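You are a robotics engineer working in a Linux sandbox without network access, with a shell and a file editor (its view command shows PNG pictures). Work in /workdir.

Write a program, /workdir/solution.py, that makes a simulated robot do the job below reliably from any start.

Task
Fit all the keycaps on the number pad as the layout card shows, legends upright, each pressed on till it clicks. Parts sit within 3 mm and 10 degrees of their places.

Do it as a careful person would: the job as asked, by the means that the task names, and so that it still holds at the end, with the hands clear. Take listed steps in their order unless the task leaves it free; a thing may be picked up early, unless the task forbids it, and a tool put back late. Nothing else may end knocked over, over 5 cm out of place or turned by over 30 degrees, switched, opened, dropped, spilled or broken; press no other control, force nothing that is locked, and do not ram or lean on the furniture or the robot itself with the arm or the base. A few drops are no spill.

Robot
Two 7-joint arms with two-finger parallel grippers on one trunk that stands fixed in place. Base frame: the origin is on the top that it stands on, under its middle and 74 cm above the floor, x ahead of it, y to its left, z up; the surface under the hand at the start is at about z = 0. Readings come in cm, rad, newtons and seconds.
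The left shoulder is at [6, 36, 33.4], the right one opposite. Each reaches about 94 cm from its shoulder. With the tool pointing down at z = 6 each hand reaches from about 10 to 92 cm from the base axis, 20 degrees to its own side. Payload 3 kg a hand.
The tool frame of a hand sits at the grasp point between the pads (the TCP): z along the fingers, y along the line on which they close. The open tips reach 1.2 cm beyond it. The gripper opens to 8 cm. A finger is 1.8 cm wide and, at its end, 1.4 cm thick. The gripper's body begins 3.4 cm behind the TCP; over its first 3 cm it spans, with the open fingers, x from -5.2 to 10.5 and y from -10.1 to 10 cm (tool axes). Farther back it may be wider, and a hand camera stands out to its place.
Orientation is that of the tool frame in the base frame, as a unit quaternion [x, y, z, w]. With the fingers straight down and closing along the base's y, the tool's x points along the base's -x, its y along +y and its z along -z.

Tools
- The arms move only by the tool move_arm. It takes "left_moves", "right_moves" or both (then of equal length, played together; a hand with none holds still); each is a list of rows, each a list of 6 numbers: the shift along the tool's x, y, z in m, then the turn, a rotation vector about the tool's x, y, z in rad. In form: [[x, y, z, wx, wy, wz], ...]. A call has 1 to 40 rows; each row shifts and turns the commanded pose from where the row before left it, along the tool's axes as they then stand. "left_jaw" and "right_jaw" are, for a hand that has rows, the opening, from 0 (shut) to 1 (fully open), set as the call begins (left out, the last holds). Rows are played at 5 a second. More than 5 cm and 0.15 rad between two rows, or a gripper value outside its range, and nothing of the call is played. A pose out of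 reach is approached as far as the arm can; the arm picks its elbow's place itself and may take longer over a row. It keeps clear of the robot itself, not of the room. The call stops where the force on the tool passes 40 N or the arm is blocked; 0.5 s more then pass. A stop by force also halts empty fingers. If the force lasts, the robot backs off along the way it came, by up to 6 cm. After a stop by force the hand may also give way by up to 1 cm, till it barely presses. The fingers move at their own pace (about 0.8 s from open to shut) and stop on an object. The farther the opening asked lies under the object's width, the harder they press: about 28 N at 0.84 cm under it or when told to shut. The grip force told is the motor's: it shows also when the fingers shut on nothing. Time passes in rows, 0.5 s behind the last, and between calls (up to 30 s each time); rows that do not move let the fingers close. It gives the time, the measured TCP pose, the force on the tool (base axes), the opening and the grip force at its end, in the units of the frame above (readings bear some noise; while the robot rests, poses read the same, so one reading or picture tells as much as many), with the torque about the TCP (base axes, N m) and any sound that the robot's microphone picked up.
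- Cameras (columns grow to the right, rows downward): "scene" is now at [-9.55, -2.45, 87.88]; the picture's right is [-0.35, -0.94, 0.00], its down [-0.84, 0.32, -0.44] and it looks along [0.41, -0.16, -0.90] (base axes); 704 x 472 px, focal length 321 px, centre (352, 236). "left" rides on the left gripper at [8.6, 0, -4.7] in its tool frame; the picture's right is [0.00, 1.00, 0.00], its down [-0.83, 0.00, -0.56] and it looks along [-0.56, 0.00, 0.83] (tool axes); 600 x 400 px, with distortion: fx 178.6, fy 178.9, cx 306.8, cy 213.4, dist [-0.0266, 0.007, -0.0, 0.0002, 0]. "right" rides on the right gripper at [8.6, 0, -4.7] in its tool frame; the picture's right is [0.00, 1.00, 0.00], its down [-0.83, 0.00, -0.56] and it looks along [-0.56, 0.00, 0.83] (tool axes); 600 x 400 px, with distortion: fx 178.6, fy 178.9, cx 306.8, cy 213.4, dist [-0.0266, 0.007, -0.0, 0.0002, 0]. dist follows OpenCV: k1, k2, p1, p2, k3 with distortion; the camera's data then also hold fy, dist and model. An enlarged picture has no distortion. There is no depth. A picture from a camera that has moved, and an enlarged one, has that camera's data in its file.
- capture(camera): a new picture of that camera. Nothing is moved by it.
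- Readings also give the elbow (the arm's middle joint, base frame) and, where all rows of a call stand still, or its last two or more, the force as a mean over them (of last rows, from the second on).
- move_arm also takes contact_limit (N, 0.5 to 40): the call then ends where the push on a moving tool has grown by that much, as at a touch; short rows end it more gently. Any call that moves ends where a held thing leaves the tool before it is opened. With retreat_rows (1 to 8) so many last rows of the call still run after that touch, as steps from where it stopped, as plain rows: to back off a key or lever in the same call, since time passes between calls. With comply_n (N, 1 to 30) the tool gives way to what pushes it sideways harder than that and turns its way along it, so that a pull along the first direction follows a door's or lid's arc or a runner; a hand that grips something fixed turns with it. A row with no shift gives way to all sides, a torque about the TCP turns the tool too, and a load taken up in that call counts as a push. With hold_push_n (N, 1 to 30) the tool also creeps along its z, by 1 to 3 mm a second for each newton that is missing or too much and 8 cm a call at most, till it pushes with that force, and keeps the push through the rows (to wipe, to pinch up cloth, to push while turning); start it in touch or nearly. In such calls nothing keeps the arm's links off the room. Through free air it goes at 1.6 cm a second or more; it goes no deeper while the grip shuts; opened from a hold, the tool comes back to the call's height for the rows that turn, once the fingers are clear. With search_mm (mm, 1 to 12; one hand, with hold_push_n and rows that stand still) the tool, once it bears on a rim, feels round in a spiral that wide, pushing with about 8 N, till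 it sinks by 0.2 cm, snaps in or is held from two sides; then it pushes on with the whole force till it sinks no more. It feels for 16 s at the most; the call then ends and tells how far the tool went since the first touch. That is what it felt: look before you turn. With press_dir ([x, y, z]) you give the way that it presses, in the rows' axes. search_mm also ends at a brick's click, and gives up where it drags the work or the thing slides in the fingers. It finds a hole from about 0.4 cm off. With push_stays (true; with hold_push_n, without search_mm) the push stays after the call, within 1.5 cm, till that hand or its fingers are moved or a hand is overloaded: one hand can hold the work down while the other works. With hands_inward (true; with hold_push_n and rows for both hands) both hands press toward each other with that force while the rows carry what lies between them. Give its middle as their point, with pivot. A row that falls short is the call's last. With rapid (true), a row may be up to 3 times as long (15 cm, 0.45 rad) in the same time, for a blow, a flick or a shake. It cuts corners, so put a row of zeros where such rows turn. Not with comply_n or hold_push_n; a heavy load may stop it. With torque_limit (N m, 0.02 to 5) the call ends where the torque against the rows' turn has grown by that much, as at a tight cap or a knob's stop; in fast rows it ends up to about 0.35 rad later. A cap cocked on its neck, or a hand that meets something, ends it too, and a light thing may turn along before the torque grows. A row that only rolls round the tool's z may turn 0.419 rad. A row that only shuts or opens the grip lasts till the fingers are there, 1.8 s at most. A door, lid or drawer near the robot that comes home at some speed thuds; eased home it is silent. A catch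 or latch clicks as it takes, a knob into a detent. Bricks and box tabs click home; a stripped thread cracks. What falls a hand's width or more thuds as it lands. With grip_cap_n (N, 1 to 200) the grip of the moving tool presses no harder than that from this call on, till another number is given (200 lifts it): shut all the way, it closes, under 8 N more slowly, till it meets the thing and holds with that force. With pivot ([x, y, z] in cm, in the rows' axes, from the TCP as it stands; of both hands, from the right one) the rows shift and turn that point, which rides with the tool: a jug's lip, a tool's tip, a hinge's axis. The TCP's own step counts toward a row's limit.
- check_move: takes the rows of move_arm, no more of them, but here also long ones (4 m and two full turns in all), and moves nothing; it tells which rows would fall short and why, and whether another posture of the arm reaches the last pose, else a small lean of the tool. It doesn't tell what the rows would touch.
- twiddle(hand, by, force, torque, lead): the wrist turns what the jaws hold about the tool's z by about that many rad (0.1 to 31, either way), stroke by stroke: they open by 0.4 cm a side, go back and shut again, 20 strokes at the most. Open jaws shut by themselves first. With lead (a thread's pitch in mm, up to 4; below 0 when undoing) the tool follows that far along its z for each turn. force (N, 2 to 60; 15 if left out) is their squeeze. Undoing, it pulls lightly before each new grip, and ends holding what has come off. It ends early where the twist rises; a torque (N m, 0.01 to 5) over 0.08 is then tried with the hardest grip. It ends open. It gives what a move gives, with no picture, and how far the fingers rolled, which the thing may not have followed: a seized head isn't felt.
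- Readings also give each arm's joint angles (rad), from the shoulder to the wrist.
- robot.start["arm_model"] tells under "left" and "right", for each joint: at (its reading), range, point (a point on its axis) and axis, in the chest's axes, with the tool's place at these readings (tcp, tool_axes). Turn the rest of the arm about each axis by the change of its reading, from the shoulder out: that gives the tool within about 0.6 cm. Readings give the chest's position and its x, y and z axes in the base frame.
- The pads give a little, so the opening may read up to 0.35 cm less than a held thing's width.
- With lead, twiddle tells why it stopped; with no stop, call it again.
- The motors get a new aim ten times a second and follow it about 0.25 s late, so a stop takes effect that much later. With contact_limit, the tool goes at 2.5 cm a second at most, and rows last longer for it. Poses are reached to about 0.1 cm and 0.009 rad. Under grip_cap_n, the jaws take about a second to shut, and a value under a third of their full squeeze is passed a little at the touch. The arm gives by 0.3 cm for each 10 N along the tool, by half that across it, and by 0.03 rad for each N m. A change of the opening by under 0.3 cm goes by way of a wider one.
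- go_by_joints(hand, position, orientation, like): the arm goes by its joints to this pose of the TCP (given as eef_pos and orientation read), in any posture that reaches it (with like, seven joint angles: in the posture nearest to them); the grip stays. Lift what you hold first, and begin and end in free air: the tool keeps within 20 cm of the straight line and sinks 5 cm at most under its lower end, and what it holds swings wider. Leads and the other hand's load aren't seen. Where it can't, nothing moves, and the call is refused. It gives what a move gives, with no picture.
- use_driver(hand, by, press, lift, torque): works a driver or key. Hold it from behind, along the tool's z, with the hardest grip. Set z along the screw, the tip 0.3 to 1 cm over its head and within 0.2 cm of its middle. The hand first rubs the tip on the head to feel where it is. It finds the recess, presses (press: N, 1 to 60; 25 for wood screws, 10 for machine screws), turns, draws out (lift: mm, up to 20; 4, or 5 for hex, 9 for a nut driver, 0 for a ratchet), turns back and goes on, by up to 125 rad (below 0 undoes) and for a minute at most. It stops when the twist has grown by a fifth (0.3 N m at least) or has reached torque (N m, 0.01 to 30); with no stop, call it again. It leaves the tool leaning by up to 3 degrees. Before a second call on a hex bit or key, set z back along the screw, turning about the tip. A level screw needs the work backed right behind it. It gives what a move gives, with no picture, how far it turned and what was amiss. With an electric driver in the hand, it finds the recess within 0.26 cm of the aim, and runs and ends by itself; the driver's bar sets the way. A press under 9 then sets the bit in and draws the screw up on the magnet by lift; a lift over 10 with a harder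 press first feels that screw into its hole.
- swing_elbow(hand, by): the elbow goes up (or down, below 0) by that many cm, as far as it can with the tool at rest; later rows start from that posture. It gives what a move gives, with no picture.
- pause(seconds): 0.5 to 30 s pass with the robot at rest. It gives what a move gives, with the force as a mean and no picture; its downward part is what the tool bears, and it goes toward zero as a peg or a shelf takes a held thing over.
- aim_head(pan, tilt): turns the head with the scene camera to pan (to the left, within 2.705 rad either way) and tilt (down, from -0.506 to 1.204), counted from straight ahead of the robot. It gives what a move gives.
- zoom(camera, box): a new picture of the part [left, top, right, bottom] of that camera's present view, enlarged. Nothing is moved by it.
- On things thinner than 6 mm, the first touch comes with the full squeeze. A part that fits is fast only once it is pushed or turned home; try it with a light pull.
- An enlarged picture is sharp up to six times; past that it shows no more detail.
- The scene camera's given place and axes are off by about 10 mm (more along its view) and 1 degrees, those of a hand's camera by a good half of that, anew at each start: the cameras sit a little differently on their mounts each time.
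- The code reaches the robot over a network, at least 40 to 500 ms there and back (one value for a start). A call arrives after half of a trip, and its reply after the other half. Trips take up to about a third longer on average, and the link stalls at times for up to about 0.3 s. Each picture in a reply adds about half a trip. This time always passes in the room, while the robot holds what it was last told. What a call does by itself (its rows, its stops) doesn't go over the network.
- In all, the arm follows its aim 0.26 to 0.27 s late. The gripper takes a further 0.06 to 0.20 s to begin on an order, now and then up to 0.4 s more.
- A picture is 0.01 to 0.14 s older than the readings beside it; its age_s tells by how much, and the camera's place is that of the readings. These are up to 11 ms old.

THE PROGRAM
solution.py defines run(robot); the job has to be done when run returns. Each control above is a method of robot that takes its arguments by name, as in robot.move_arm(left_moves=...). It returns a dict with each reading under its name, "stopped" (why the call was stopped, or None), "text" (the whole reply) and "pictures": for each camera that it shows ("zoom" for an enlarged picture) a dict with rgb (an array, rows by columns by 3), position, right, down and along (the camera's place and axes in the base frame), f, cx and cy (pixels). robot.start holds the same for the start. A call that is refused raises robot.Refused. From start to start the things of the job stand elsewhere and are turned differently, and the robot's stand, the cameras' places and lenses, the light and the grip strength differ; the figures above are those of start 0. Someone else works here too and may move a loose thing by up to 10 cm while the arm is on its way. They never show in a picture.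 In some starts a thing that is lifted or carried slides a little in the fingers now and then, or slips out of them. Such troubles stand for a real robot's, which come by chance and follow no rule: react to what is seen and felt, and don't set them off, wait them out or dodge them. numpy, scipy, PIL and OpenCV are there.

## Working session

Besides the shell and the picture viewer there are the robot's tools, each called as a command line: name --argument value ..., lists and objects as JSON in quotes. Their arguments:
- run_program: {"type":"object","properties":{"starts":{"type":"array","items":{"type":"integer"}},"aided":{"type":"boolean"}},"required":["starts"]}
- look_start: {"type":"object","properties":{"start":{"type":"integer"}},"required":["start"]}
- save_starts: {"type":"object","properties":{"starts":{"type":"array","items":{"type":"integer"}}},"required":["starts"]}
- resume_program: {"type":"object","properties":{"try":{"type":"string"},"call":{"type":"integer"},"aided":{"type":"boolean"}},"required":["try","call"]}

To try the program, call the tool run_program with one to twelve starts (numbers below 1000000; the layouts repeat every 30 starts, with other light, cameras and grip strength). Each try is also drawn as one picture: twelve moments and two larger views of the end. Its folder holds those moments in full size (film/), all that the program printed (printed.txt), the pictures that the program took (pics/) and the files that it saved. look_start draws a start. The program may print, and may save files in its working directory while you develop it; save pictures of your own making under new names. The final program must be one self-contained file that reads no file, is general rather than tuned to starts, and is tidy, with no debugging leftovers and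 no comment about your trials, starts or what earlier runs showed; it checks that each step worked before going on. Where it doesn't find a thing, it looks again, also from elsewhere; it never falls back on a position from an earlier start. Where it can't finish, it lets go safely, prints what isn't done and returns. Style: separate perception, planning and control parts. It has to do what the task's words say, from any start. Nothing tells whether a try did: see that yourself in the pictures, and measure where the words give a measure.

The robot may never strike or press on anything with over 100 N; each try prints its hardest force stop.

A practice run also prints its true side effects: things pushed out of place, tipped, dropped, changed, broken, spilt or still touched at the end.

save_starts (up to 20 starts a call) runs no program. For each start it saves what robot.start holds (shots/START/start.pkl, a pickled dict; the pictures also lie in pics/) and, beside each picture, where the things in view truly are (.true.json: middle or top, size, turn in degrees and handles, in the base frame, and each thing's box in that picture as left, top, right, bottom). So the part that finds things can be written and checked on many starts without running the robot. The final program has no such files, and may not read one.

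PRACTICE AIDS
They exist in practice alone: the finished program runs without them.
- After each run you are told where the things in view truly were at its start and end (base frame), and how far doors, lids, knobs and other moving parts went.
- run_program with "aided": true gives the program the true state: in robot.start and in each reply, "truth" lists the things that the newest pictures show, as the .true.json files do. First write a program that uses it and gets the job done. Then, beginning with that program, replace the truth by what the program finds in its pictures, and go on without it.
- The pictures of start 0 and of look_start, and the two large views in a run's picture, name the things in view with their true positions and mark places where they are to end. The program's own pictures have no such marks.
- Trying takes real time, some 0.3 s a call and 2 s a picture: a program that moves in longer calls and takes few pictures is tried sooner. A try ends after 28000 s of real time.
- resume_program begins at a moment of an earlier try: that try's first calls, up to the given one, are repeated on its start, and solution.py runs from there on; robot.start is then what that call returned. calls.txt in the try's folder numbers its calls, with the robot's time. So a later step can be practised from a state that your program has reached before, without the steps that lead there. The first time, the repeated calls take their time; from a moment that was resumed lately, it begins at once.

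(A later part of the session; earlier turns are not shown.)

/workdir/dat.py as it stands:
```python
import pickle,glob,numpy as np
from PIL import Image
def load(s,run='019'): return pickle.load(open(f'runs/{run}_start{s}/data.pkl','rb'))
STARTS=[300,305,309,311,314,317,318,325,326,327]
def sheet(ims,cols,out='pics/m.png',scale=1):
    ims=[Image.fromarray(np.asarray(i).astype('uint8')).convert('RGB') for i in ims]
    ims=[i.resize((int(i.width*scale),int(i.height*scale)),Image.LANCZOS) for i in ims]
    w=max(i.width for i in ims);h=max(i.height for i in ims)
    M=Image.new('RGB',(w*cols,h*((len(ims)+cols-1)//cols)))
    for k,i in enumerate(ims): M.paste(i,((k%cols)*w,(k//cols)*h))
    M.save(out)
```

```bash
                return reply['stopped']
        return None

    def travel(self, poses, step=4.5, **options):
        """Go through free air, and make sure of arriving."""
        for _ in range(3):
            stopped = self.move(poses, step, still=1, **options)
            if stopped:
                raise Setback(f'the {self.side} arm was stopped: {stopped}')
            if np.linalg.norm(self.position - self.aim[0]) < 0.5 and (self.turn.inv() * self.aim[1]).magnitude() < 0.03:
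                return
            self.resume()
            poses = poses[-1:]
        raise Setback(f'the {self.side} arm fell short')

    def settle(self, part, point, tolerance=0.04, tries=8):
        """Creep till a part of the hand is at a point; gives the error left on the level."""
        for _ in range(tries):
            error = point - self.at(part)
            if np.hypot(*error[:2]) < tolerance and abs(error[2]) < 2 * tolerance:
                break
            if self.move([self.pose + np.r_[0.6 * error, 0, 0]], 0.3):
                raise Setback('the hand was stopped at fine work')
        return np.hypot(*(point - self.at(part))[:2])

    def swing(self, shoulder_angle):
        """Swing the arm by its joints, high over everything, with a natural posture."""
        bearing = -np.degrees(shoulder_angle) * OUTWARD[self.side]
        pose = np.r_[SHOULDERS[self.side] + spin(bearing).apply([45, 0, 0])[:2], 40, bearing, 0]
        self.read(self.robot.go_by_joints(hand=self.side, position=pose[:3].tolist(),
                                          orientation=attitude(*pose[3:]).as_quat().tolist(),
                                          like=[shoulder_angle, -0.3, 0, 2.2, 0, 1.1, 0]))
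        self.pose = pose
        self.resume()

    def rise(self):
        self.travel([np.r_[self.pose[:2], max(self.pose[2], 38), self.pose[3:]]])

    def look(self, point, radius):
        """An enlarged picture of what lies within the radius of a point."""
        eye = dict(self.lens, position=self.at(CAMERA), right=self.turn.apply([0, 1, 0]),
                   down=self.turn.apply([-0.83, 0, -0.56]), along=self.turn.apply([-0.56, 0, 0.83]))
        box = zoom_box(View(eye, self.camera_error), point, radius)
        return View(self.robot.zoom(camera=self.side, box=box)['pictures']['zoom'], self.camera_error)

    def in_the_way(self, held=None):
        """Points round the fingers, and round the cap that they hold."""
        points = [self.at(finger_points(self.opening))]
        if held is not None:
            points.append(self.at(held.place(cap_shape(cap_size(held.key)))))
        return np.vstack(points)


def zoom_box(view, point, radius):
    height, width = view.rgb.shape[:2]
    half = np.array([1.5, 1]) * radius * view.f / max((point - view.position) @ view.axes[:, 2], 1)
    half = np.minimum(half, [width / 2, height / 2])
    centre = np.clip(view.project(point), half, [width, height] - half)
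    return [int(v) for v in np.r_[centre - half, centre + half]]


class Job:
    """The whole job: survey, calibrate, then fit one cap after the other."""

    def __init__(self, robot):
        self.robot = robot
        self.arms = {side: Arm(robot, side) for side in SHOULDERS}
        self.scene_map = SceneMap()
        self.legends = None
        self.pad = None
        self.tents = []
        self.glimpsed = {}  # loose caps as the scene camera has them
        self.measured = {}  # loose caps as a hand's camera has them
        self.seated = set()
        self.failures = {}

    @property
    def bench(self):
        caps = {key: replace(cap, position=np.r_[self.scene_map(cap.position), cap.position[2]])
                for key, cap in self.glimpsed.items()}
        return Bench([self.scene_map(foot) for foot in self.tents], self.pad, {**caps, **self.measured})

    def covers(self):
        return {key: self.legends[key].colour for key in self.seated}

    def forget(self, key):
        self.glimpsed.pop(key, None)
        self.measured.pop(key, None)

    # ---- getting about ---------------------------------------------------------------

    def park(self, arm):
        if not arm.parked:
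            arm.rise()
            if self.pad is not None:
                arm.swing(0.9)
            arm.swing(0)
            arm.swing(-1.57)
            arm.parked = True

    def enter(self, arm):
        """Bring one arm over the work, with the other out of its way."""
        for other in self.arms.values():
            if other is not arm:
                self.park(other)
        if arm.parked:
            arm.swing(0)
        else:
            arm.rise()
        arm.parked = False
        arm.swing(0.9)

    def find_route(self, arm, goal, then=()):
        return next((way for way in routes(self.bench, arm.pose, goal) if arm.reaches(way + list(then))), None)

    def go_to_any(self, arm, poses, **options):
        for pose in poses:
            way = self.find_route(arm, pose)
            if way:
                arm.travel(way, **options)
                return True
        return False

    # ---- looking ---------------------------------------------------------------------

    def scene_zoom(self, box):
        return View(self.robot.zoom(camera='scene', box=[int(v) for v in box])['pictures']['zoom'])

    def scene(self, pan=0.0, tilt=1.2):
        self.robot.aim_head(pan=pan, tilt=tilt)
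        return View(self.robot.capture(camera='scene')['pictures']['scene'])

    def read_card(self):
        for pan, tilt in ((0, 1.2), (0, 0.9), (0.4, 0.9), (-0.4, 0.9)):
            wide = self.scene(pan, tilt)
            box = find_chart(wide)
            if box is not None:
                wider = np.array(box) + np.array([-1, 0, 1, 0]) * (box[2] - box[0]) / 3
                self.legends = read_chart(self.scene_zoom(np.clip(wider, 0, wide.rgb.shape[1::-1] * 2)))
                if self.legends:
                    return
        raise Setback('the layout card could not be read')

    def survey(self):
        """Look the work top over with the scene camera, both arms out of the picture."""
        for arm in self.arms.values():
            self.park(arm)
        wide = self.scene()
        self.tents = find_tents(wide) or self.tents
        tiles = [self.scene_zoom(zoom_box(wide, np.array([x, y, 1.0]), 12))
                 for x in (9, 28, 47) for y in (36, 12, -12, -36)]
        self.measured = {}
        self.glimpsed = find_caps(tiles, self.legends, set(KEYS) - self.seated)
        return find_pad(tiles, self.covers(), (5, 48, -35, 35))

    def calibrate(self, arm):
        """Learn how the hand's camera sits, from the pad's stems seen from all round."""
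        sightings = []
        for group in calibration_poses(self.bench, arm.side):
            if self.go_to_any(arm, group, opening=2.2):
                view = arm.look(self.pad.place([0, 0], STEM_LEVEL), 8.5)
                x, y = self.pad.x, self.pad.y
                pad = find_pad([view], {}, (x - 6, x + 6, y - 6, y + 6))
                if pad is not None:
                    self.pad = pad
                    sightings.append((view, see_stems(view, pad, KEYS)))
        if len(sightings) < 4:
            raise Setback(f'the {arm.side} camera saw the pad from too few sides')
        error, pad, misfit = calibrate(sightings, self.pad)
        print('calibrated', arm.side, len(sightings), error.round(3), round(misfit, 4))
        if misfit > 0.04:
            raise Setback(f'the {arm.side} camera could not be calibrated')
        arm.camera_error, self.pad = error, pad

    def search(self, arm, point, keys):
        """Look for caps round a point with the hand's camera."""
        if self.go_to_any(arm, looking_poses(self.bench, arm.side, point, 24)[:8]):
            self.measured.update(find_caps([arm.look(point, 12)], self.legends, keys))

    def sight(self, arm, cap, radius):
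        found = find_caps([arm.look(cap.position + [0, 0, 0.6], radius)], self.legends, [cap.key]).get(cap.key)
        if found is None:
            self.forget(cap.key)
            self.search(arm, cap.position, [cap.key])
            raise Setback('the cap was not where it had been seen')
        self.measured[cap.key] = found
        if np.linalg.norm(found.position - cap.position) > 2.0 or abs(wrap(found.yaw - cap.yaw)) > 10:
            self.glimpsed.pop(cap.key, None)
            raise Setback('the cap has been moved')
        return found

    def find_pad_again(self, arm):
        centre = self.pad.place([0, 0], STEM_LEVEL)
        for height in (24, 32):
            if self.go_to_any(arm, looking_poses(self.bench, arm.side, centre, height)[:8], step=3):
                view = arm.look(centre, 0.7 * height)
                pad = find_pad([view], self.covers(), (centre[0] - 14, centre[0] + 14, centre[1] - 14, centre[1] + 14))
                pad = pad and track_pad(view, pad, self.seated, self.legends, arm.in_the_way())[0]
                if pad:
                    self.pad = pad
                    return
        raise Setback('the pad was not found')

    # ---- handling a cap --------------------------------------------------------------

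    def pick(self, arm, cap, grip, way):
        """Measure the cap, grip it and lift it; gives its pose in the tool's frame."""
        arm.travel(way, opening=grip.opening)
        far = self.sight(arm, cap, 5)
        arm.travel([raised(grip.pose(arm.side, far), NEAR_LOOK + far.position[2] * 0)], 2.5)
        cap, misfit = measure_cap(far, self.sight(arm, far, 3.2))
        self.measured[cap.key] = cap
        if cap.key in self.glimpsed:
            self.scene_map.learn(self.glimpsed.pop(cap.key).position, cap.position)
        pose = grip.pose(arm.side, cap)
        point = pose[:3] + attitude(*pose[3:]).apply(grip.part)
        arm.move([raised(pose, 0.7)], 1.0)
        arm.settle(grip.part, point + [0, 0, 0.7], 0.1, 3)
        if arm.move([arm.pose + np.r_[point - arm.at(grip.part), 0, 0] * [0.5, 0.5, 1, 0, 0]], 0.3, contact_limit=6):
            arm.move([raised(arm.pose, 3)], 1.5)
            raise Setback('a finger met something beside the cap')
        arm.settle(grip.part, point, 0.06, 4)
        arm.move([], opening=0, still=3, grip_cap_n=8)
        if not 0.55 * (grip.opening - 0.8) < arm.opening < grip.opening - 0.3:
            arm.move([], opening=grip.opening, still=2)
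            arm.move([raised(arm.pose, 3)], 1.5)
            raise Setback('the fingers did not close on the cap')
        self.forget(cap.key)
        inward = arm.turn.inv()
        return Cap(cap.key, inward.apply(cap.position - arm.position) * [1, 0, 1], inward * cap.turn)

    def lift(self, arm, held):
        arm.travel([raised(arm.pose, HOVER_LEVEL - arm.at(held.position)[2])], 1.0)

    def over(self, arm, held, grip, target):
        """The hand's pose that holds the cap at the target's place."""
        return for_arm(arm.side, pose_at(target.position, target.yaw + grip.twist, grip.pitch, held.position))

    def lay_on_stem(self, arm, held, grip):
        key = held.key
        for _ in range(3):
            way = self.find_route(arm, self.over(arm, held, grip, self.pad.cap(key, HOVER_LEVEL)))
            if way is None:
                raise Setback('there is no way to the pad')
            arm.travel(way, 3.0)
            view = arm.look(self.pad.place(KEY_XY[key], STEM_LEVEL), 5)
            pad, seen = track_pad(view, self.pad, self.seated, self.legends, arm.in_the_way(held))
            if pad is None:
                self.find_pad_again(arm)
                continue
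            shift = np.linalg.norm(pad.cap(key).position - self.pad.cap(key).position)
            self.pad = pad
            if key in seen and shift < 0.4:
                break
        else:
            raise Setback('the stem was not seen')
        above, down = self.pad.cap(key, RESTING_LEVEL + 0.45), self.pad.cap(key, RESTING_LEVEL - 0.03)
        arm.move([self.over(arm, held, grip, above)], 0.7)
        for _ in range(4):
            arm.settle(held.position, above.position)
            arm.move([raised(arm.pose, down.position[2] - arm.at(held.position)[2])], 0.1, still=2)
            if arm.force[2] > 6:
                raise Setback('something lies in the way on the pad')
            if arm.settle(held.position, down.position, 0.06, 3) < 0.07:
                break
            arm.move([raised(arm.pose, 0.45)], 0.3)
        arm.move([], opening=2.2, still=3)
        arm.move([raised(arm.pose, 0.6)], 0.2)
        arm.travel([raised(arm.pose, NEAR_LOOK)], 1.5)

    def lies_right(self, arm, key, level):
        cap = self.pad.cap(key, level)
        score, position = read_legend(arm.look(cap.position + [0, 0, 1], 3.2), cap, self.legends[key], margin=10)
        print('  lies', key, level, round(score, 2), (position - cap.position).round(2))
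        return score > LEGIBLE + 0.1 and np.linalg.norm(position - cap.position) < 0.17

    def press(self, arm, key):
        """Press the cap home with the shut fingers, till it clicks."""
        top = self.pad.place(KEY_XY[key], RESTING_LEVEL + CAP_HEIGHT)
        arm.move([], opening=0, still=3)
        arm.move([pose_at(top + [0, 0, 0.6], arm.pose[3], PITCH, PRESS)], 1.0)
        arm.settle(PRESS, top + [0, 0, 0.6], 0.1, 3)
        arm.clicked = False
        for depth in (0.25, 0.65, 0.8, 0.9, 1.0):
            stopped = arm.move([raised(arm.pose, top[2] - depth - arm.pose[2] - attitude(*arm.pose[3:]).apply(PRESS)[2])],
                               0.2, still=2)
            print('  press', depth, arm.at(PRESS).round(2), arm.force, arm.clicked)
            if arm.clicked or stopped or arm.force[2] > (5 if depth < 0.3 else 13):
                break
        arm.move([raised(arm.pose, 1.2)], 0.3)
        arm.travel([raised(arm.pose, NEAR_LOOK)], 1.5)
        if not arm.clicked:
            raise Setback('the cap did not click')

    def put_down(self, arm, held, grip):
        """Set the held cap on a free spot, turned so that it can be seated from there."""
        for spot in free_spots(self.bench, held.key)[:12]:
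            yaws = sorted(range(0, 360, 30), key=lambda yaw: abs(wrap(yaw + grip.twist - arm.pose[3])))
            for yaw in yaws:
                target = Cap(held.key, spot, spin(yaw))
                pose = self.over(arm, held, grip, target)
                if (strain(arm.side, pose) > 1.5 or self.bench.room_to_grip(pose, grip.opening, held.key) < 0.5
                        or not any(seating_grips(self.bench, side, target) for side in self.arms)):
                    continue
                way = self.find_route(arm, raised(pose, HOVER_LEVEL), [pose])
                if way:
                    arm.travel(way + [raised(pose, 1.4)], 3.0)
                    arm.move([raised(pose, -0.1)], 0.1, contact_limit=2)
                    arm.move([], opening=grip.opening + 0.3, still=3)
                    self.measured[held.key] = replace(target, position=np.r_[arm.at(held.position)[:2], 0.2])
                    arm.travel([raised(arm.pose, 4)], 1.0)
                    return
        raise Setback('there is no place to put the cap down')

    def plan(self, arm, cap, options, seat):
        """The first of the grips that the arm can follow through, with the way there."""
        for _, grip in options[:8]:
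            take = grip.pose(arm.side, cap)
            then = [take, raised(take, HOVER_LEVEL)]
            if seat:
                put = grip.pose(arm.side, self.pad.cap(cap.key))
                onward = next(routes(self.bench, then[-1], raised(put, HOVER_LEVEL - SEATED_LEVEL)), None)
                if onward is None:
                    continue
                then += onward + [raised(put, -0.5)]
            way = self.find_route(arm, raised(take, FAR_LOOK), then)
            if way:
                return grip, way
        return None

    def seat(self, arm, cap):
        plan = self.plan(arm, cap, seating_grips(self.bench, arm.side, cap), True)
        if plan is None:
            return False
        grip, way = plan
        held = self.pick(arm, cap, grip, way)
        self.lift(arm, held)
        self.lay_on_stem(arm, held, grip)
        if not self.lies_right(arm, cap.key, RESTING_LEVEL):
            raise Setback('the cap does not lie level on its stem')
        self.press(arm, cap.key)
        self.seated.add(cap.key)
        self.lies_right(arm, cap.key, SEATED_LEVEL)
        return True

    def fetch(self, arm, cap):
        plan = self.plan(arm, cap, fetching_grips(self.bench, arm.side, cap), False)
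        if plan is None:
            return False
        grip, way = plan
        held = self.pick(arm, cap, grip, way)
        self.lift(arm, held)
        self.put_down(arm, held, grip)
        return True

    # ---- the order of work -----------------------------------------------------------

    def next_step(self, arm, other, refused):
        """The cheapest thing that this arm can do next: (action, cap), or None."""
        bench, steps = self.bench, []
        for key, cap in bench.caps.items():
            if self.failures.get(key, 0) > 5:
                continue
            own, others = (seating_grips(bench, a.side, cap) if (a.side, 'seat', key) not in refused else []
                           for a in (arm, other))
            if own and not (others and own[0][0] > others[0][0] + 1.5):
                steps.append((own[0][0], self.seat, cap))
            elif not own and not others and (arm.side, 'fetch', key) not in refused:
                grips = fetching_grips(bench, arm.side, cap)
                if grips:
                    steps.append((20 + grips[0][0], self.fetch, cap))
        return min(steps, key=lambda step: step[0])[1:] if steps else None

    def shift(self, arm, other, refused):
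        """Let one arm do all that it can; gives whether there was anything."""
        busy = False
        while True:
            step = self.next_step(arm, other, refused)
            if step is None:
                return busy
            if arm.parked:
                self.enter(arm)
            action, cap = step
            busy = True
            print(action.__name__, arm.side, cap.key, cap.position.round(1), round(cap.yaw))
            try:
                if action(arm, cap):
                    refused -= {entry for entry in refused if entry[2] == cap.key}
                else:
                    print('  refused')
                    refused.add((arm.side, action.__name__, cap.key))
            except Setback as setback:
                print('  setback:', setback)
                self.failures[cap.key] = self.failures.get(cap.key, 0) + 1
                if arm.opening < 2:
                    arm.move([], opening=2.4, still=3)
                arm.travel([raised(arm.pose, max(0, 10 - arm.pose[2]))], 2)

    def prepare(self):
        for arm in self.arms.values():
            arm.rise()
        for arm in sorted(self.arms.values(), key=lambda a: -a.position[1] * OUTWARD[a.side]):
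            self.park(arm)
        self.read_card()
        seen = self.pad = self.survey()
        if seen is None:
            raise Setback('the pad was not found')
        for arm in self.arms.values():
            self.enter(arm)
            self.calibrate(arm)
        self.scene_map.learn(seen.place([0, 0], 0), self.pad.place([0, 0], 0))

    def do(self):
        self.prepare()
        arms = [self.arms['right'], self.arms['left']]
        for _ in range(3):
            refused = set()
            while any([self.shift(*arms, refused), self.shift(*arms[::-1], refused)]):
                pass
            if len(self.seated) == len(KEYS):
                break
            self.survey()
            for arm, point in ((arms[0], (7, 0)), (arms[0], (18, 38)), (arms[1], (18, -38))):
                missing = set(KEYS) - self.seated - set(self.bench.caps)
                if missing:
                    self.enter(arm)
                    self.search(arm, np.r_[point, 0.0], missing)
        for arm in arms:
            self.park(arm)


def run(robot):
    job = Job(robot)
    try:
        job.do()
    except Setback as setback:
        print('Gave up:', setback)
    print('not done:', sorted(set(KEYS) - job.seated))
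E
cat > src/devtail.py <<'E'

# ---- development harness
import time as _time, pickle as _pickle, traceback as _tb, builtins as _b
NAMES=['num lock','slash','star','seven','eight','nine','four','five','six','one','two','three','minus','plus','enter','zero','dot']
_LOG=open('log.txt','w'); _TR={}; _PICS=[]; _ST={'n':0,'t':0,'pic':0}
def print(*a): _b.print(f"[{_ST['n']} p{_ST['pic']} {_ST['t']:.0f}s]",*a,file=_LOG,flush=True)
class _Proxy:
    def __init__(s,r): s._r=r; s.start=r.start; s.Refused=r.Refused; s._f=open('replies.txt','w')
    def __getattr__(s,n):
        def f(**k):
            try: L=getattr(s._r,n)(**k)
            except s._r.Refused as e: print('REFUSED',n,str(e)[:200]); raise
            _ST['n']+=1; _ST['t']=L.get('t',_ST['t'])
            for t in L.get('truth',[]) if L.get('pictures') else []: _TR[t['name']]=t
            for p in L.get('pictures',{}).values():
                _ST['pic']+=1; q=dict(p); q['rgb']=cv2.imencode('.png',p['rgb'])[1]; q['n']=_ST['n']; q['truth']=L.get('truth')
                _pickle.dump(q,open(f"v{_ST['pic']:03d}.pkl",'wb'))
            s._f.write(f"--- {_ST['n']} {n} {({a:(b if 'moves' not in a else len(b)) for a,b in k.items()})}\n{L['text'][:900]}\n"); s._f.flush()
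            if L.get('stopped'): print('   STOP',L['stopped'][:150])
            if 'heard' in L['text'] and 'snap' not in L['text']: print('   HEARD',[l for l in L['text'].splitlines() if 'heard' in l])
            return L
        return f
def _truth(k): return _TR.get(NAMES[k]+' keycap')
def _wrap(cls,name,after):
    o=getattr(cls,name)
    def f(*a,**k):
        r=o(*a,**k); after(r,*a); return r
    f.__name__=name; setattr(cls,name,f)
_mc=measure_cap
def measure_cap(far,near):
    z=fit_cap([far.sighting,near.sighting],near,True)[0].position[2]; c,m=_mc(far,near); t=_truth(c.key)
    print('  measured',NAMES[c.key],c.position.round(2),round(c.yaw,1),'z',round(z,2),'misfit',round(m,3),t and ('err',(c.position-t['centre']+[0,0,.6]).round(2),round(wrap(c.yaw-t['yaw']),1))); return c,m
def _held(r,job,arm,*a): print('  held',r.position.round(2),'opening',arm.opening,'grip',a[1],'joints',None)
_wrap(Job,'pick',_held)
_run=run
def run(robot):
    t0=_time.time()
    try: _run(_Proxy(robot))
    except Exception: print(_tb.format_exc()); _b.print(_tb.format_exc()[-600:])
    print('real',round(_time.time()-t0)); _b.print(''.join(l for l in open('log.txt') if 'not done' in l.lower() or 'Gave' in l)[-300:])
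E
cat > build.sh <<'E'
cd /workdir; cat src/p0.py src/p1.py src/p1b.py src/p2.py src/p3.py > solution.py
[ "$1" = dev ] && cat src/devtail.py >> solution.py
python3 -m py_compile solution.py && wc -l solution.py
E
sh build.sh dev
```

```text
1290 solution.py
```

run_program --starts '[1,5]' --aided true

```text
start 1: the program ran to its end; ended at 783 s after 709 calls; force stops 0; side effects: none; picture: runs/021_start1/film.png
truly, at the start (base frame, cm): number pad middle [27.8, 3.5, 1.1], turned -90.0 degrees; num lock keycap middle [16.2, 23.0, 0.6], turned 180.0 degrees; slash keycap middle [11.3, 6.8, 0.6], turned -29.0 degrees; star keycap middle [42.4, -7.9, 0.6], turned 83.0 degrees; minus keycap middle [38.9, -0.9, 0.6], turned 103.0 degrees; seven keycap middle [32.1, -19.5, 1.0], turned 179.0 degrees; eight keycap middle [43.0, 12.8, 0.6], turned 95.0 degrees; nine keycap middle [33.4, 12.6, 1.0], turned -59.0 degrees; plus keycap middle [32.6, -9.1, 1.0], turned -85.0 degrees; four keycap middle [35.0, -30.5, 0.6], turned -173.0 degrees; five keycap middle [15.6, 12.4, 0.6], turned -148.0 degrees; six keycap middle [38.3, 6.9, 0.6], turned -85.0 degrees; one keycap middle [7.6, 13.8, 0.6], turned -14.0 degrees; two keycap middle [14.8, -3.8, 0.6], turned -56.0 degrees; three keycap middle [43.9, 26.3, 0.6], turned 169.0 degrees; enter keycap middle [35.6, 17.1, 1.0], turned 110.0 degrees
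truly, at the end (base frame, cm): number pad middle [27.8, 3.5, 1.1], turned -90.0 degrees; num lock keycap middle [16.3, 23.0, 0.6], turned -180.0 degrees; slash keycap middle [31.2, 4.4, 2.8], turned -91.0 degrees; star keycap middle [31.2, 2.5, 2.8], turned -89.0 degrees; minus keycap middle [33.3, 0.2, 2.2], turned -108.0 degrees; seven keycap middle [29.3, 6.3, 2.8], turned -90.0 degrees; eight keycap middle [28.1, -6.0, 1.3], turned 90.0 degrees; nine keycap middle [29.3, 2.5, 2.8], turned -89.0 degrees; plus keycap middle [28.3, 0.6, 2.8], turned -92.0 degrees; four keycap middle [27.4, 6.3, 3.0], turned -90.0 degrees; five keycap middle [27.4, 4.4, 2.8], turned -91.0 degrees; six keycap middle [27.4, 2.5, 2.8], turned -90.0 degrees; one keycap middle [25.5, 6.3, 2.8], turned -90.0 degrees; two keycap middle [25.5, 4.4, 2.8], turned -90.0 degrees; three keycap middle [33.6, 9.0, 0.8], turned -165.0 degrees; enter keycap middle [22.8, -2.7, 0.8], turned 78.0 degrees
[709 p124 783s] Gave up: the left arm fell short
[709 p124 783s] not done: [0, 4, 6, 11, 12, 13, 14, 15]

start 5: the program ran to its end; ended at 809 s after 740 calls; force stops 1, the hardest at 40 N; side effects: none; picture: runs/021_start5/film.png
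truly, at the start (base frame, cm): number pad middle [37.0, 6.6, 1.1], turned 87.0 degrees; num lock keycap middle [43.2, 28.0, 0.6], turned -14.0 degrees; slash keycap middle [29.9, 14.9, 0.6], turned -125.0 degrees; star keycap middle [25.5, -25.7, 0.6], turned -77.0 degrees; minus keycap middle [36.2, -4.8, 1.0], turned -100.0 degrees; seven keycap middle [34.6, -13.4, 1.0], turned -173.0 degrees; eight keycap middle [14.4, -19.6, 0.6], turned 68.0 degrees; nine keycap middle [16.1, 15.0, 0.6], turned -178.0 degrees; plus keycap middle [24.7, -1.7, 1.0], turned -2.0 degrees; four keycap middle [17.2, -15.4, 0.6], turned -32.0 degrees; five keycap middle [25.2, 12.2, 0.6], turned -31.0 degrees; six keycap middle [13.3, 26.0, 0.6], turned -36.0 degrees; one keycap middle [30.2, 26.3, 1.0], turned -126.0 degrees; two keycap middle [21.4, 6.0, 0.6], turned 171.0 degrees; three keycap middle [9.2, 14.2, 0.6], turned 31.0 degrees; enter keycap middle [29.4, 21.8, 1.0], turned -62.0 degrees
truly, at the end (base frame, cm): number pad middle [37.0, 6.6, 1.1], turned 87.0 degrees; num lock keycap middle [33.5, 3.9, 2.8], turned 87.0 degrees; slash keycap middle [33.6, 5.8, 2.8], turned 87.0 degrees; star keycap middle [33.6, 7.7, 3.0], turned 87.0 degrees; minus keycap middle [33.7, 9.6, 2.8], turned 84.0 degrees; seven keycap middle [44.8, 6.3, 0.6], turned 90.0 degrees; eight keycap middle [14.3, -19.5, 0.6], turned 68.0 degrees; nine keycap middle [35.7, 6.5, 2.8], turned -93.0 degrees; plus keycap middle [36.5, 9.3, 3.0], turned 92.0 degrees; four keycap middle [37.3, 3.7, 2.8], turned 87.0 degrees; five keycap middle [37.4, 5.6, 2.8], turned 88.0 degrees; six keycap middle [13.3, 26.0, 0.6], turned -36.0 degrees; one keycap middle [44.9, 6.6, 1.7], turned 91.0 degrees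; two keycap middle [39.3, 5.5, 2.8], turned 87.0 degrees; three keycap middle [39.4, 7.4, 2.8], turned 87.0 degrees; enter keycap middle [41.0, 9.2, 3.0], turned 87.0 degrees
[740 p117 809s] Gave up: the left arm fell short
[740 p117 809s] not done: [2, 3, 4, 5, 8, 9, 13, 14, 15]
```

```bash
cd /workdir; wc -l src/*.py; grep -v "  press 0.25" runs/021_start1/log.txt | cut -c1-170 | sed 's/grip Grip//; s/joints None//' | head -150
```

```text
   40 src/devtail.py
   33 src/p0.py
  320 src/p1.py
  157 src/p1b.py
  225 src/p2.py
  515 src/p3.py
 1290 total
[54 p26 58s] calibrated left 7 [ 0.159 -0.116  0.387  0.001  0.001  0.012  0.   ] 0.0063
[83 p33 100s] calibrated right 7 [-0.647  0.288 -0.249 -0.008 -0.011  0.01   0.   ] 0.0062
[83 p33 100s] seat right 13 [32.4 -9.4  0.2] -86
[88 p35 111s]   measured plus [32.56 -9.25  0.4 ] -85.6 z 0.49 misfit 0.012 ('err', array([-0.04, -0.15,  0.  ]), np.float64(-0.6))
[94 p35 118s]   held [-0.94 -0.    1.92] opening 1.39 (twist=90, pitch=15, opening=2.2) 
[104 p38 125s]   setback: the stem was not seen
[106 p38 128s] seat right 5 [33.7 12.7  0.2] -61
[111 p40 134s]   measured nine [33.37 12.56  0.4 ] -59.2 z 0.52 misfit 0.014 ('err', array([-0.03, -0.04,  0.  ]), np.float64(-0.2))
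[114 p40 138s]   held [-0.9  0.   2. ] opening 1.4 (twist=90, pitch=15, opening=2.2) 
[130 p42 156s]   lies 5 2.4 0.9 [ 0.03 -0.03  0.  ]
[134 p42 163s]   press 0.65 [29.35  2.29  3.05] [-0.55  0.94  4.24] True
[137 p43 166s]   lies 5 2.24 0.83 [ 0.03 -0.    0.  ]
[137 p43 166s] seat right 8 [38.1  6.7  0.2] -86
[142 p45 172s]   measured six [38.02  6.79  0.4 ] -84.9 z 0.25 misfit 0.01 ('err', array([-0.28, -0.11,  0.4 ]), np.float64(0.1))
[152 p45 184s]   setback: the fingers did not close on the cap
[153 p45 185s] seat right 8 [38.   6.8  0.4] -85
[158 p47 190s]   measured six [38.3   6.81  0.  ] -84.7 z 0.18 misfit 0.01 ('err', array([-0.  , -0.09,  0.  ]), np.float64(0.3))
[163 p47 197s]   held [-0.86  0.    2.02] opening 1.37 (twist=90, pitch=15, opening=2.2) 
[183 p49 218s]   lies 8 2.4 0.92 [ 0.03 -0.03  0.  ]
[187 p49 226s]   press 0.65 [27.38  2.39  3.04] [-0.54 -0.64  5.98] True
[190 p50 229s]   lies 8 2.24 0.87 [ 0.03 -0.03  0.  ]
[190 p50 229s] seat right 7 [15.5 12.6  0.2] -149
[195 p52 237s]   measured five [15.57 12.32  0.  ] -148.0 z 0.13 misfit 0.013 ('err', array([-0.03, -0.08,  0.  ]), np.float64(-0.0))
[200 p52 244s]   held [-0.92  0.    2.01] opening 1.34 (twist=270, pitch=15, opening=2.2) 
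[219 p54 264s]   lies 7 2.4 0.92 [-0.   -0.03  0.  ]
[223 p54 272s]   press 0.65 [27.38  4.25  3.03] [-0.51 -1.38  6.16] True
[226 p55 275s]   lies 7 2.24 0.97 [0. 0. 0.]
[226 p55 275s] seat right 1 [11.2  6.9  0.2] -30
[231 p57 281s]   measured slash [11.22  6.78  0.  ] -28.7 z 0.09 misfit 0.007 ('err', array([-0.08, -0.02,  0.  ]), np.float64(0.3))
[236 p57 287s]   held [-0.94 -0.    1.93] opening 1.4 (twist=180, pitch=15, opening=2.2) 
[248 p59 302s]   lies 1 2.4 0.97 [0.03 0.03 0.  ]
[252 p59 309s]   press 0.65 [31.26  4.29  3.05] [ 1.75 -1.31  5.47] True
[255 p60 312s]   lies 1 2.24 0.98 [0.03 0.03 0.  ]
[255 p60 312s] seat right 9 [ 7.6 13.8  0.2] -15
[260 p62 319s]   measured one [ 7.53 13.77  0.  ] -14.2 z 0.08 misfit 0.009 ('err', array([-0.07, -0.03,  0.  ]), np.float64(-0.2))
[263 p62 324s]   held [-0.86 -0.    2.02] opening 1.37 (twist=180, pitch=15, opening=2.2) 
[277 p64 342s]   lies 9 2.4 0.98 [-0.03  0.03  0.  ]
[281 p64 349s]   press 0.65 [25.49  6.25  3.04] [-0.35 -2.    5.71] True
[284 p65 352s]   lies 9 2.24 0.96 [0.   0.06 0.  ]
[284 p65 352s] seat right 0 [16.2 22.9  0.2] 178
[305 p65 352s]   refused
[305 p65 352s] seat right 10 [14.7 -3.8  0.2] -57
[310 p67 366s]   measured two [14.73 -3.9   0.  ] -56.0 z 0.13 misfit 0.011 ('err', array([-0.07, -0.1 ,  0.  ]), np.float64(-0.0))
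[317 p67 374s]   held [-0.9   0.    1.98] opening 1.33 (twist=270, pitch=15, opening=2.2) 
[329 p69 387s]   lies 10 2.4 0.96 [0.03 0.03 0.  ]
[334 p69 396s]   press 0.65 [25.39  4.32  3.05] [ 0.1  -1.09  4.59] True
[337 p70 399s]   lies 10 2.24 0.97 [0.03 0.03 0.  ]
[337 p70 399s] seat right 14 [35.6 17.   0.2] 108
[342 p72 408s]   measured enter [35.57 16.98  0.4 ] 109.4 z 0.48 misfit 0.009 ('err', array([-0.03, -0.12,  0.  ]), np.float64(-0.6))
[348 p72 416s]   held [-0.94  0.    1.95] opening 1.4 (twist=270, pitch=15, opening=2.2) 
[358 p75 426s]   setback: the stem was not seen
[360 p75 429s] seat right 12 [38.6 -1.   0.2] 101
[365 p77 438s]   measured minus [38.81 -1.01  0.  ] 101.7 z 0.04 misfit 0.007 ('err', array([-0.09, -0.11,  0.  ]), np.float64(-1.3))
[373 p77 448s]   held [-0.91  0.    1.99] opening 1.36 (twist=270, pitch=15, opening=2.2) 
[376 p77 455s]    STOP stopped in row 22 (right hand): the held thing left the tool; the commanded pose is now the measured one
[376 p77 455s]   setback: the right arm was stopped: stopped in row 22 (right hand): the held thing left the tool; the commanded pose is now the measured one
[378 p77 458s] seat right 16 [37.7 13.   0.2] 94
[383 p79 466s]   measured dot [37.62 12.93  0.4 ] 94.8 z 0.47 misfit 0.007 None
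[390 p79 474s]   held [-0.92 -0.    1.99] opening 1.37 (twist=270, pitch=15, opening=2.2) 
[403 p81 492s]   lies 16 2.4 0.92 [-0.03 -0.03  0.  ]
[407 p81 500s]   press 0.65 [23.47  2.52  3.04] [-0.12 -0.38  3.25] True
[410 p82 503s]   lies 16 2.24 0.91 [-0.03  0.    0.  ]
[410 p82 503s] seat right 11 [43.7 26.1  0.2] 168
[415 p84 510s]   measured three [43.9  26.25  0.  ] 169.1 z 0.1 misfit 0.009 ('err', array([-0.  , -0.05,  0.  ]), np.float64(0.1))
[418 p84 515s]   held [-0.98  0.    2.09] opening 1.35 (twist=270, pitch=15, opening=2.2) 
[421 p84 520s]    STOP stopped in row 12 (right hand): the held thing left the tool; the commanded pose is now the measured one
[421 p84 520s]   setback: the right arm was stopped: stopped in row 12 (right hand): the held thing left the tool; the commanded pose is now the measured one
[423 p84 523s] seat right 3 [ 32.  -19.7   0.2] 178
[428 p86 529s]   measured seven [ 32.02 -19.6    0.4 ] 179.3 z 0.39 misfit 0.012 ('err', array([-0.08, -0.1 ,  0.  ]), np.float64(0.3))
[436 p86 538s]   held [-0.98 -0.    2.09] opening 1.38 (twist=270, pitch=15, opening=2.2) 
[455 p88 559s]   lies 3 2.4 0.94 [0. 0. 0.]
[459 p88 567s]   press 0.65 [29.19  6.35  3.02] [-0.1  1.2  4. ] True
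[462 p89 570s]   lies 3 2.24 0.94 [-0.03  0.03  0.  ]
[462 p89 570s] seat right 15 [ 22.8 -13.3   0.2] -95
[467 p91 577s]   measured zero [ 22.72 -13.3    0.4 ] -94.5 z 0.4 misfit 0.009 None
[474 p91 585s]   held [-0.89 -0.    1.97] opening 1.37 (twist=180, pitch=15, opening=2.2) 
[484 p94 592s]   setback: the stem was not seen
[486 p94 595s] seat right 6 [ 34.7 -30.5   0.2] -174
[492 p96 602s]   measured four [ 35.   -30.59   0.  ] -173.0 z 0.04 misfit 0.011 ('err', array([ 0.  , -0.09,  0.  ]), np.float64(-0.0))
[498 p96 610s]   held [-0.93 -0.    1.98] opening 1.38 (twist=270, pitch=15, opening=2.2) 
[508 p99 619s]   setback: the stem was not seen
[510 p99 622s] seat right 2 [42.2 -8.   0.2] 81
[517 p101 633s]   measured star [42.35 -7.97  0.  ] 82.4 z 0.11 misfit 0.007 ('err', array([-0.05, -0.07,  0.  ]), np.float64(-0.6))
[525 p101 642s]   held [-1.03  0.    1.96] opening 1.38 (twist=270, pitch=15, opening=2.2) 
[538 p103 661s]   lies 2 2.4 0.99 [-0.06  0.03  0.  ]
[546 p104 671s]   lies 2 2.24 0.97 [-0.09  0.    0.  ]
[546 p104 671s] fetch right 0 [16.1 23.   0.2] 178
[558 p106 680s]   measured num lock [16.2  22.95  0.  ] -180.0 z 0.01 misfit 0.009 ('err', array([ 0.  , -0.05,  0.  ]), np.float64(0.0))
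[563 p106 686s]   held [0.02 0.   2.11] opening 1.35 (twist=270, pitch=0, opening=np.float64(2.25)) 
[564 p106 688s]    STOP stopped in row 3 (right hand): the held thing left the tool; the commanded pose is now the measured one
[564 p106 688s]   setback: the right arm was stopped: stopped in row 3 (right hand): the held thing left the tool; the commanded pose is now the measured one
[566 p106 691s] fetch right 4 [42.8 12.7  0.2] 94
[571 p108 697s]   measured eight [42.95 12.7   0.  ] 94.5 z 0.04 misfit 0.012 ('err', array([-0.05, -0.1 ,  0.  ]), np.float64(-0.5))
[576 p108 704s]   held [ 0.88 -0.    1.94] opening 1.43 (twist=270, pitch=-12, opening=np.float64(2.25)) 
[580 p108 711s]    STOP stopped in row 7 (right hand): the force on the tool changed by as much as was asked; the commanded pose now lies on the row's line, as far along 
[583 p108 715s] seat right 4 [28.  -6.   0.2] 90
[589 p110 720s]   setback: the cap was not where it had been seen
[709 p124 783s] Gave up: the left arm fell short
[709 p124 783s] not done: [0, 4, 6, 11, 12, 13, 14, 15]
[709 p124 783s] real 769
```

```bash
cd /workdir; cat > pv.py <<'E'
import sys,pickle,cv2,numpy as np
from dat import sheet
def pic(run,i):
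    q=pickle.load(open(f'/workdir/runs/{run}/v{int(i):03d}.pkl','rb')); q['rgb']=cv2.imdecode(q['rgb'],1); return q
if __name__=='__main__':
    run=sys.argv[1]; cols=int(sys.argv[2]); sc=float(sys.argv[3]); ims=[]
    for i in sys.argv[4:]:
        r,i=i.split(':') if ':' in i else (run,i)
        im=pic(r,i)['rgb'].copy(); cv2.putText(im,i,(4,24),0,.8,(255,255,0),2); ims.append(im)
    sheet(ims,cols,scale=sc)
E
python3 pv.py 021_start1 4 .65 36 37 41 42 73 74 80 92 97 98 109 110; grep -v "  press 0.25" runs/021_start5/log.txt | cut -c1-170 | sed 's/grip Grip//; s/joints None//' | grep -v "lies.*0\.[89]\|press 0.65.*True" | sed 's/array//; s/np.float64//g'
```

```text
[54 p26 61s] calibrated left 7 [-0.144 -0.29  -0.6    0.004 -0.009  0.002  0.   ] 0.0099
[81 p33 102s] calibrated right 7 [ 0.068  0.159 -0.651 -0.002  0.003  0.005 -0.   ] 0.007
[81 p33 102s] seat right 13 [24.7 -1.9  0.2] -3
[86 p35 111s]   measured plus [24.79 -1.72  0.4 ] -2.2 z 0.39 misfit 0.011 ('err', ([ 0.09, -0.02,  0.  ]), (-0.2))
[91 p35 118s]   held [-0.94  0.    2.05] opening 1.34 (twist=90, pitch=15, opening=2.2) 
[101 p38 127s]   setback: the stem was not seen
[103 p38 130s] seat right 5 [16.1 15.1  0.2] -178
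[108 p40 137s]   measured nine [16.16 14.99  0.  ] -178.1 z 0.17 misfit 0.009 ('err', ([ 0.06, -0.01,  0.  ]), (-0.1))
[114 p40 147s]   held [-0.91  0.    2.  ] opening 1.39 (twist=0, pitch=15, opening=2.2) 
[124 p41 160s]   setback: something lies in the way on the pad
[126 p41 164s] seat right 3 [ 34.6 -13.4   0.2] -173
[131 p43 171s]   measured seven [ 34.69 -13.35   0.4 ] -172.8 z 0.47 misfit 0.015 ('err', ([0.09, 0.05, 0.  ]), (0.2))
[134 p43 176s]   held [-0.92 -0.    2.05] opening 1.37 (twist=270, pitch=15, opening=2.2) 
[144 p46 187s]   setback: the pad was not found
[145 p46 189s]    HEARD ['heard: thud']
[146 p46 190s] seat right 8 [13.4 26.   0.2] -36
[160 p46 190s]   refused
[160 p46 190s] seat right 1 [29.9 14.9  0.2] -125
[165 p48 205s]   measured slash [30.03 14.95  0.  ] -125.2 z 0.02 misfit 0.007 ('err', ([0.13, 0.05, 0.  ]), (-0.2))
[170 p48 212s]   held [-0.89  0.    2.13] opening 1.32 (twist=270, pitch=15, opening=2.2) 
[179 p49 225s]    STOP stopped in row 7 (right hand): the held thing left the tool; the commanded pose is now the measured one
[193 p51 243s] seat right 16 [27.4  3.4  0.2] -105
[198 p53 253s]   measured dot [27.5   3.39  0.  ] -105.0 z 0.08 misfit 0.012 None
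[201 p53 259s]   held [-0.93  0.    2.02] opening 1.38 (twist=270, pitch=15, opening=2.2) 
[220 p56 286s] seat right 11 [ 9.3 14.2  0.2] 31
[225 p58 296s]   measured three [ 9.36 14.19  0.  ] 30.3 z 0.06 misfit 0.009 ('err', ([ 0.16, -0.01,  0.  ]), (-0.7))
[233 p58 305s]   held [-0.93  0.    1.98] opening 1.38 (twist=90, pitch=15, opening=2.2) 
[255 p61 334s] seat right 10 [21.4  6.   0.2] 171
[260 p63 342s]   measured two [21.49  5.97  0.  ] 170.5 z 0.1 misfit 0.007 ('err', ([ 0.09, -0.03,  0.  ]), (-0.5))
[266 p63 350s]   held [-0.96  0.    2.05] opening 1.37 (twist=270, pitch=15, opening=2.2) 
[293 p66 383s] seat right 7 [25.2 12.2  0.2] -32
[298 p68 390s]   measured five [25.28 12.14  0.  ] -31.5 z 0.03 misfit 0.006 ('err', ([ 0.08, -0.06,  0.  ]), (-0.5))
[302 p68 396s]   held [-0.9  -0.    1.93] opening 1.4 (twist=90, pitch=15, opening=2.2) 
[325 p70 426s]    STOP stopped in row 4 (right hand): the force on the tool passed its limit at 40 N (the readings are from after the stop); the commanded pose is now the
[328 p71 429s] seat right 14 [29.7 21.9  0.2] -62
[333 p73 435s]   measured enter [29.41 21.76  0.4 ] -62.4 z 0.43 misfit 0.01 ('err', ([0.01, 0.06, 0.  ]), (-0.4))
[337 p73 440s]   held [-0.86  0.    1.93] opening 1.39 (twist=270, pitch=15, opening=2.2) 
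[347 p76 453s]   setback: the stem was not seen
[349 p76 456s] seat right 9 [30.4 26.4  0.2] -125
[354 p78 464s]   measured one [30.23 26.28  0.4 ] -126.0 z 0.52 misfit 0.01 ('err', ([0.03, 0.08, 0.  ]), (-0.0))
[357 p78 469s]   held [-0.9   0.    1.91] opening 1.4 (twist=270, pitch=15, opening=2.2) 
[367 p81 482s]   setback: the pad was not found
[368 p81 484s]    HEARD ['heard: thud']
[369 p81 484s] seat right 12 [36.3 -4.8  0.2] -100
[374 p83 491s]   measured minus [36.26 -4.88  0.4 ] -100.1 z 0.53 misfit 0.008 ('err', ([ 0.06, -0.08,  0.  ]), (-0.1))
[382 p83 500s]   held [-0.92  0.    2.04] opening 1.35 (twist=90, pitch=15, opening=2.2) 
[409 p86 536s] seat right 0 [43.1 27.8  0.2] -14
[414 p88 546s]   measured num lock [43.25 27.93  0.  ] -13.8 z 0.09 misfit 0.008 ('err', ([ 0.05, -0.07,  0.  ]), (0.2))
[417 p88 552s]   held [-0.95 -0.    2.05] opening 1.36 (twist=0, pitch=15, opening=2.2) 
[443 p91 585s] fetch right 8 [13.4 26.   0.2] -36
[499 p91 585s]   refused
[499 p91 585s] fetch right 15 [24.7 -8.4  0.2] -87
[504 p93 602s]   measured zero [24.62 -8.38  0.4 ] -86.6 z 0.54 misfit 0.011 None
[508 p93 608s]   held [ 0.01 -0.    1.99] opening 1.4 (twist=180, pitch=0, opening=(2.2500000000000004)) 
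[509 p93 610s]   setback: there is no place to put the cap down
[517 p93 632s] seat left 4 [ 14.5 -19.3   0.2] 69
[538 p93 632s]   refused
[538 p93 632s] seat left 6 [ 17.3 -15.2   0.2] -32
[543 p95 647s]   measured four [ 17.22 -15.34   0.  ] -32.3 z 0.09 misfit 0.007 ('err', ([0.02, 0.06, 0.  ]), (-0.3))
[546 p95 652s]   held [-0.94 -0.    1.93] opening 1.4 (twist=180, pitch=15, opening=2.2) 
[568 p98 681s] seat left 2 [ 25.5 -25.5   0.2] -78
[580 p100 690s]   measured star [ 25.48 -25.72   0.  ] -77.1 z 0.02 misfit 0.011 ('err', ([-0.02, -0.02,  0.  ]), (-0.1))
[583 p100 696s]   held [-0.9 -0.   1.9] opening 1.39 (twist=90, pitch=15, opening=2.2) 
[597 p101 715s]   setback: something lies in the way on the pad
[599 p101 720s] fetch left 4 [ 14.5 -19.4   0.2] 69
[611 p103 728s]   measured eight [ 14.39 -19.51   0.  ] 68.2 z -0.03 misfit 0.01 ('err', ([-0.01,  0.09,  0.  ]), (0.2))
[616 p103 735s]   held [0.03 0.   2.16] opening 1.31 (twist=180, pitch=0, opening=(2.25)) 
[617 p103 736s]    STOP stopped in row 3 (left hand): the held thing left the tool; the commanded pose is now the measured one
[617 p103 736s]   setback: the left arm was stopped: stopped in row 3 (left hand): the held thing left the tool; the commanded pose is now the measured one
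[740 p117 809s] Gave up: the left arm fell short
[740 p117 809s] not done: [2, 3, 4, 5, 8, 9, 13, 14, 15]
[740 p117 809s] real 856
```

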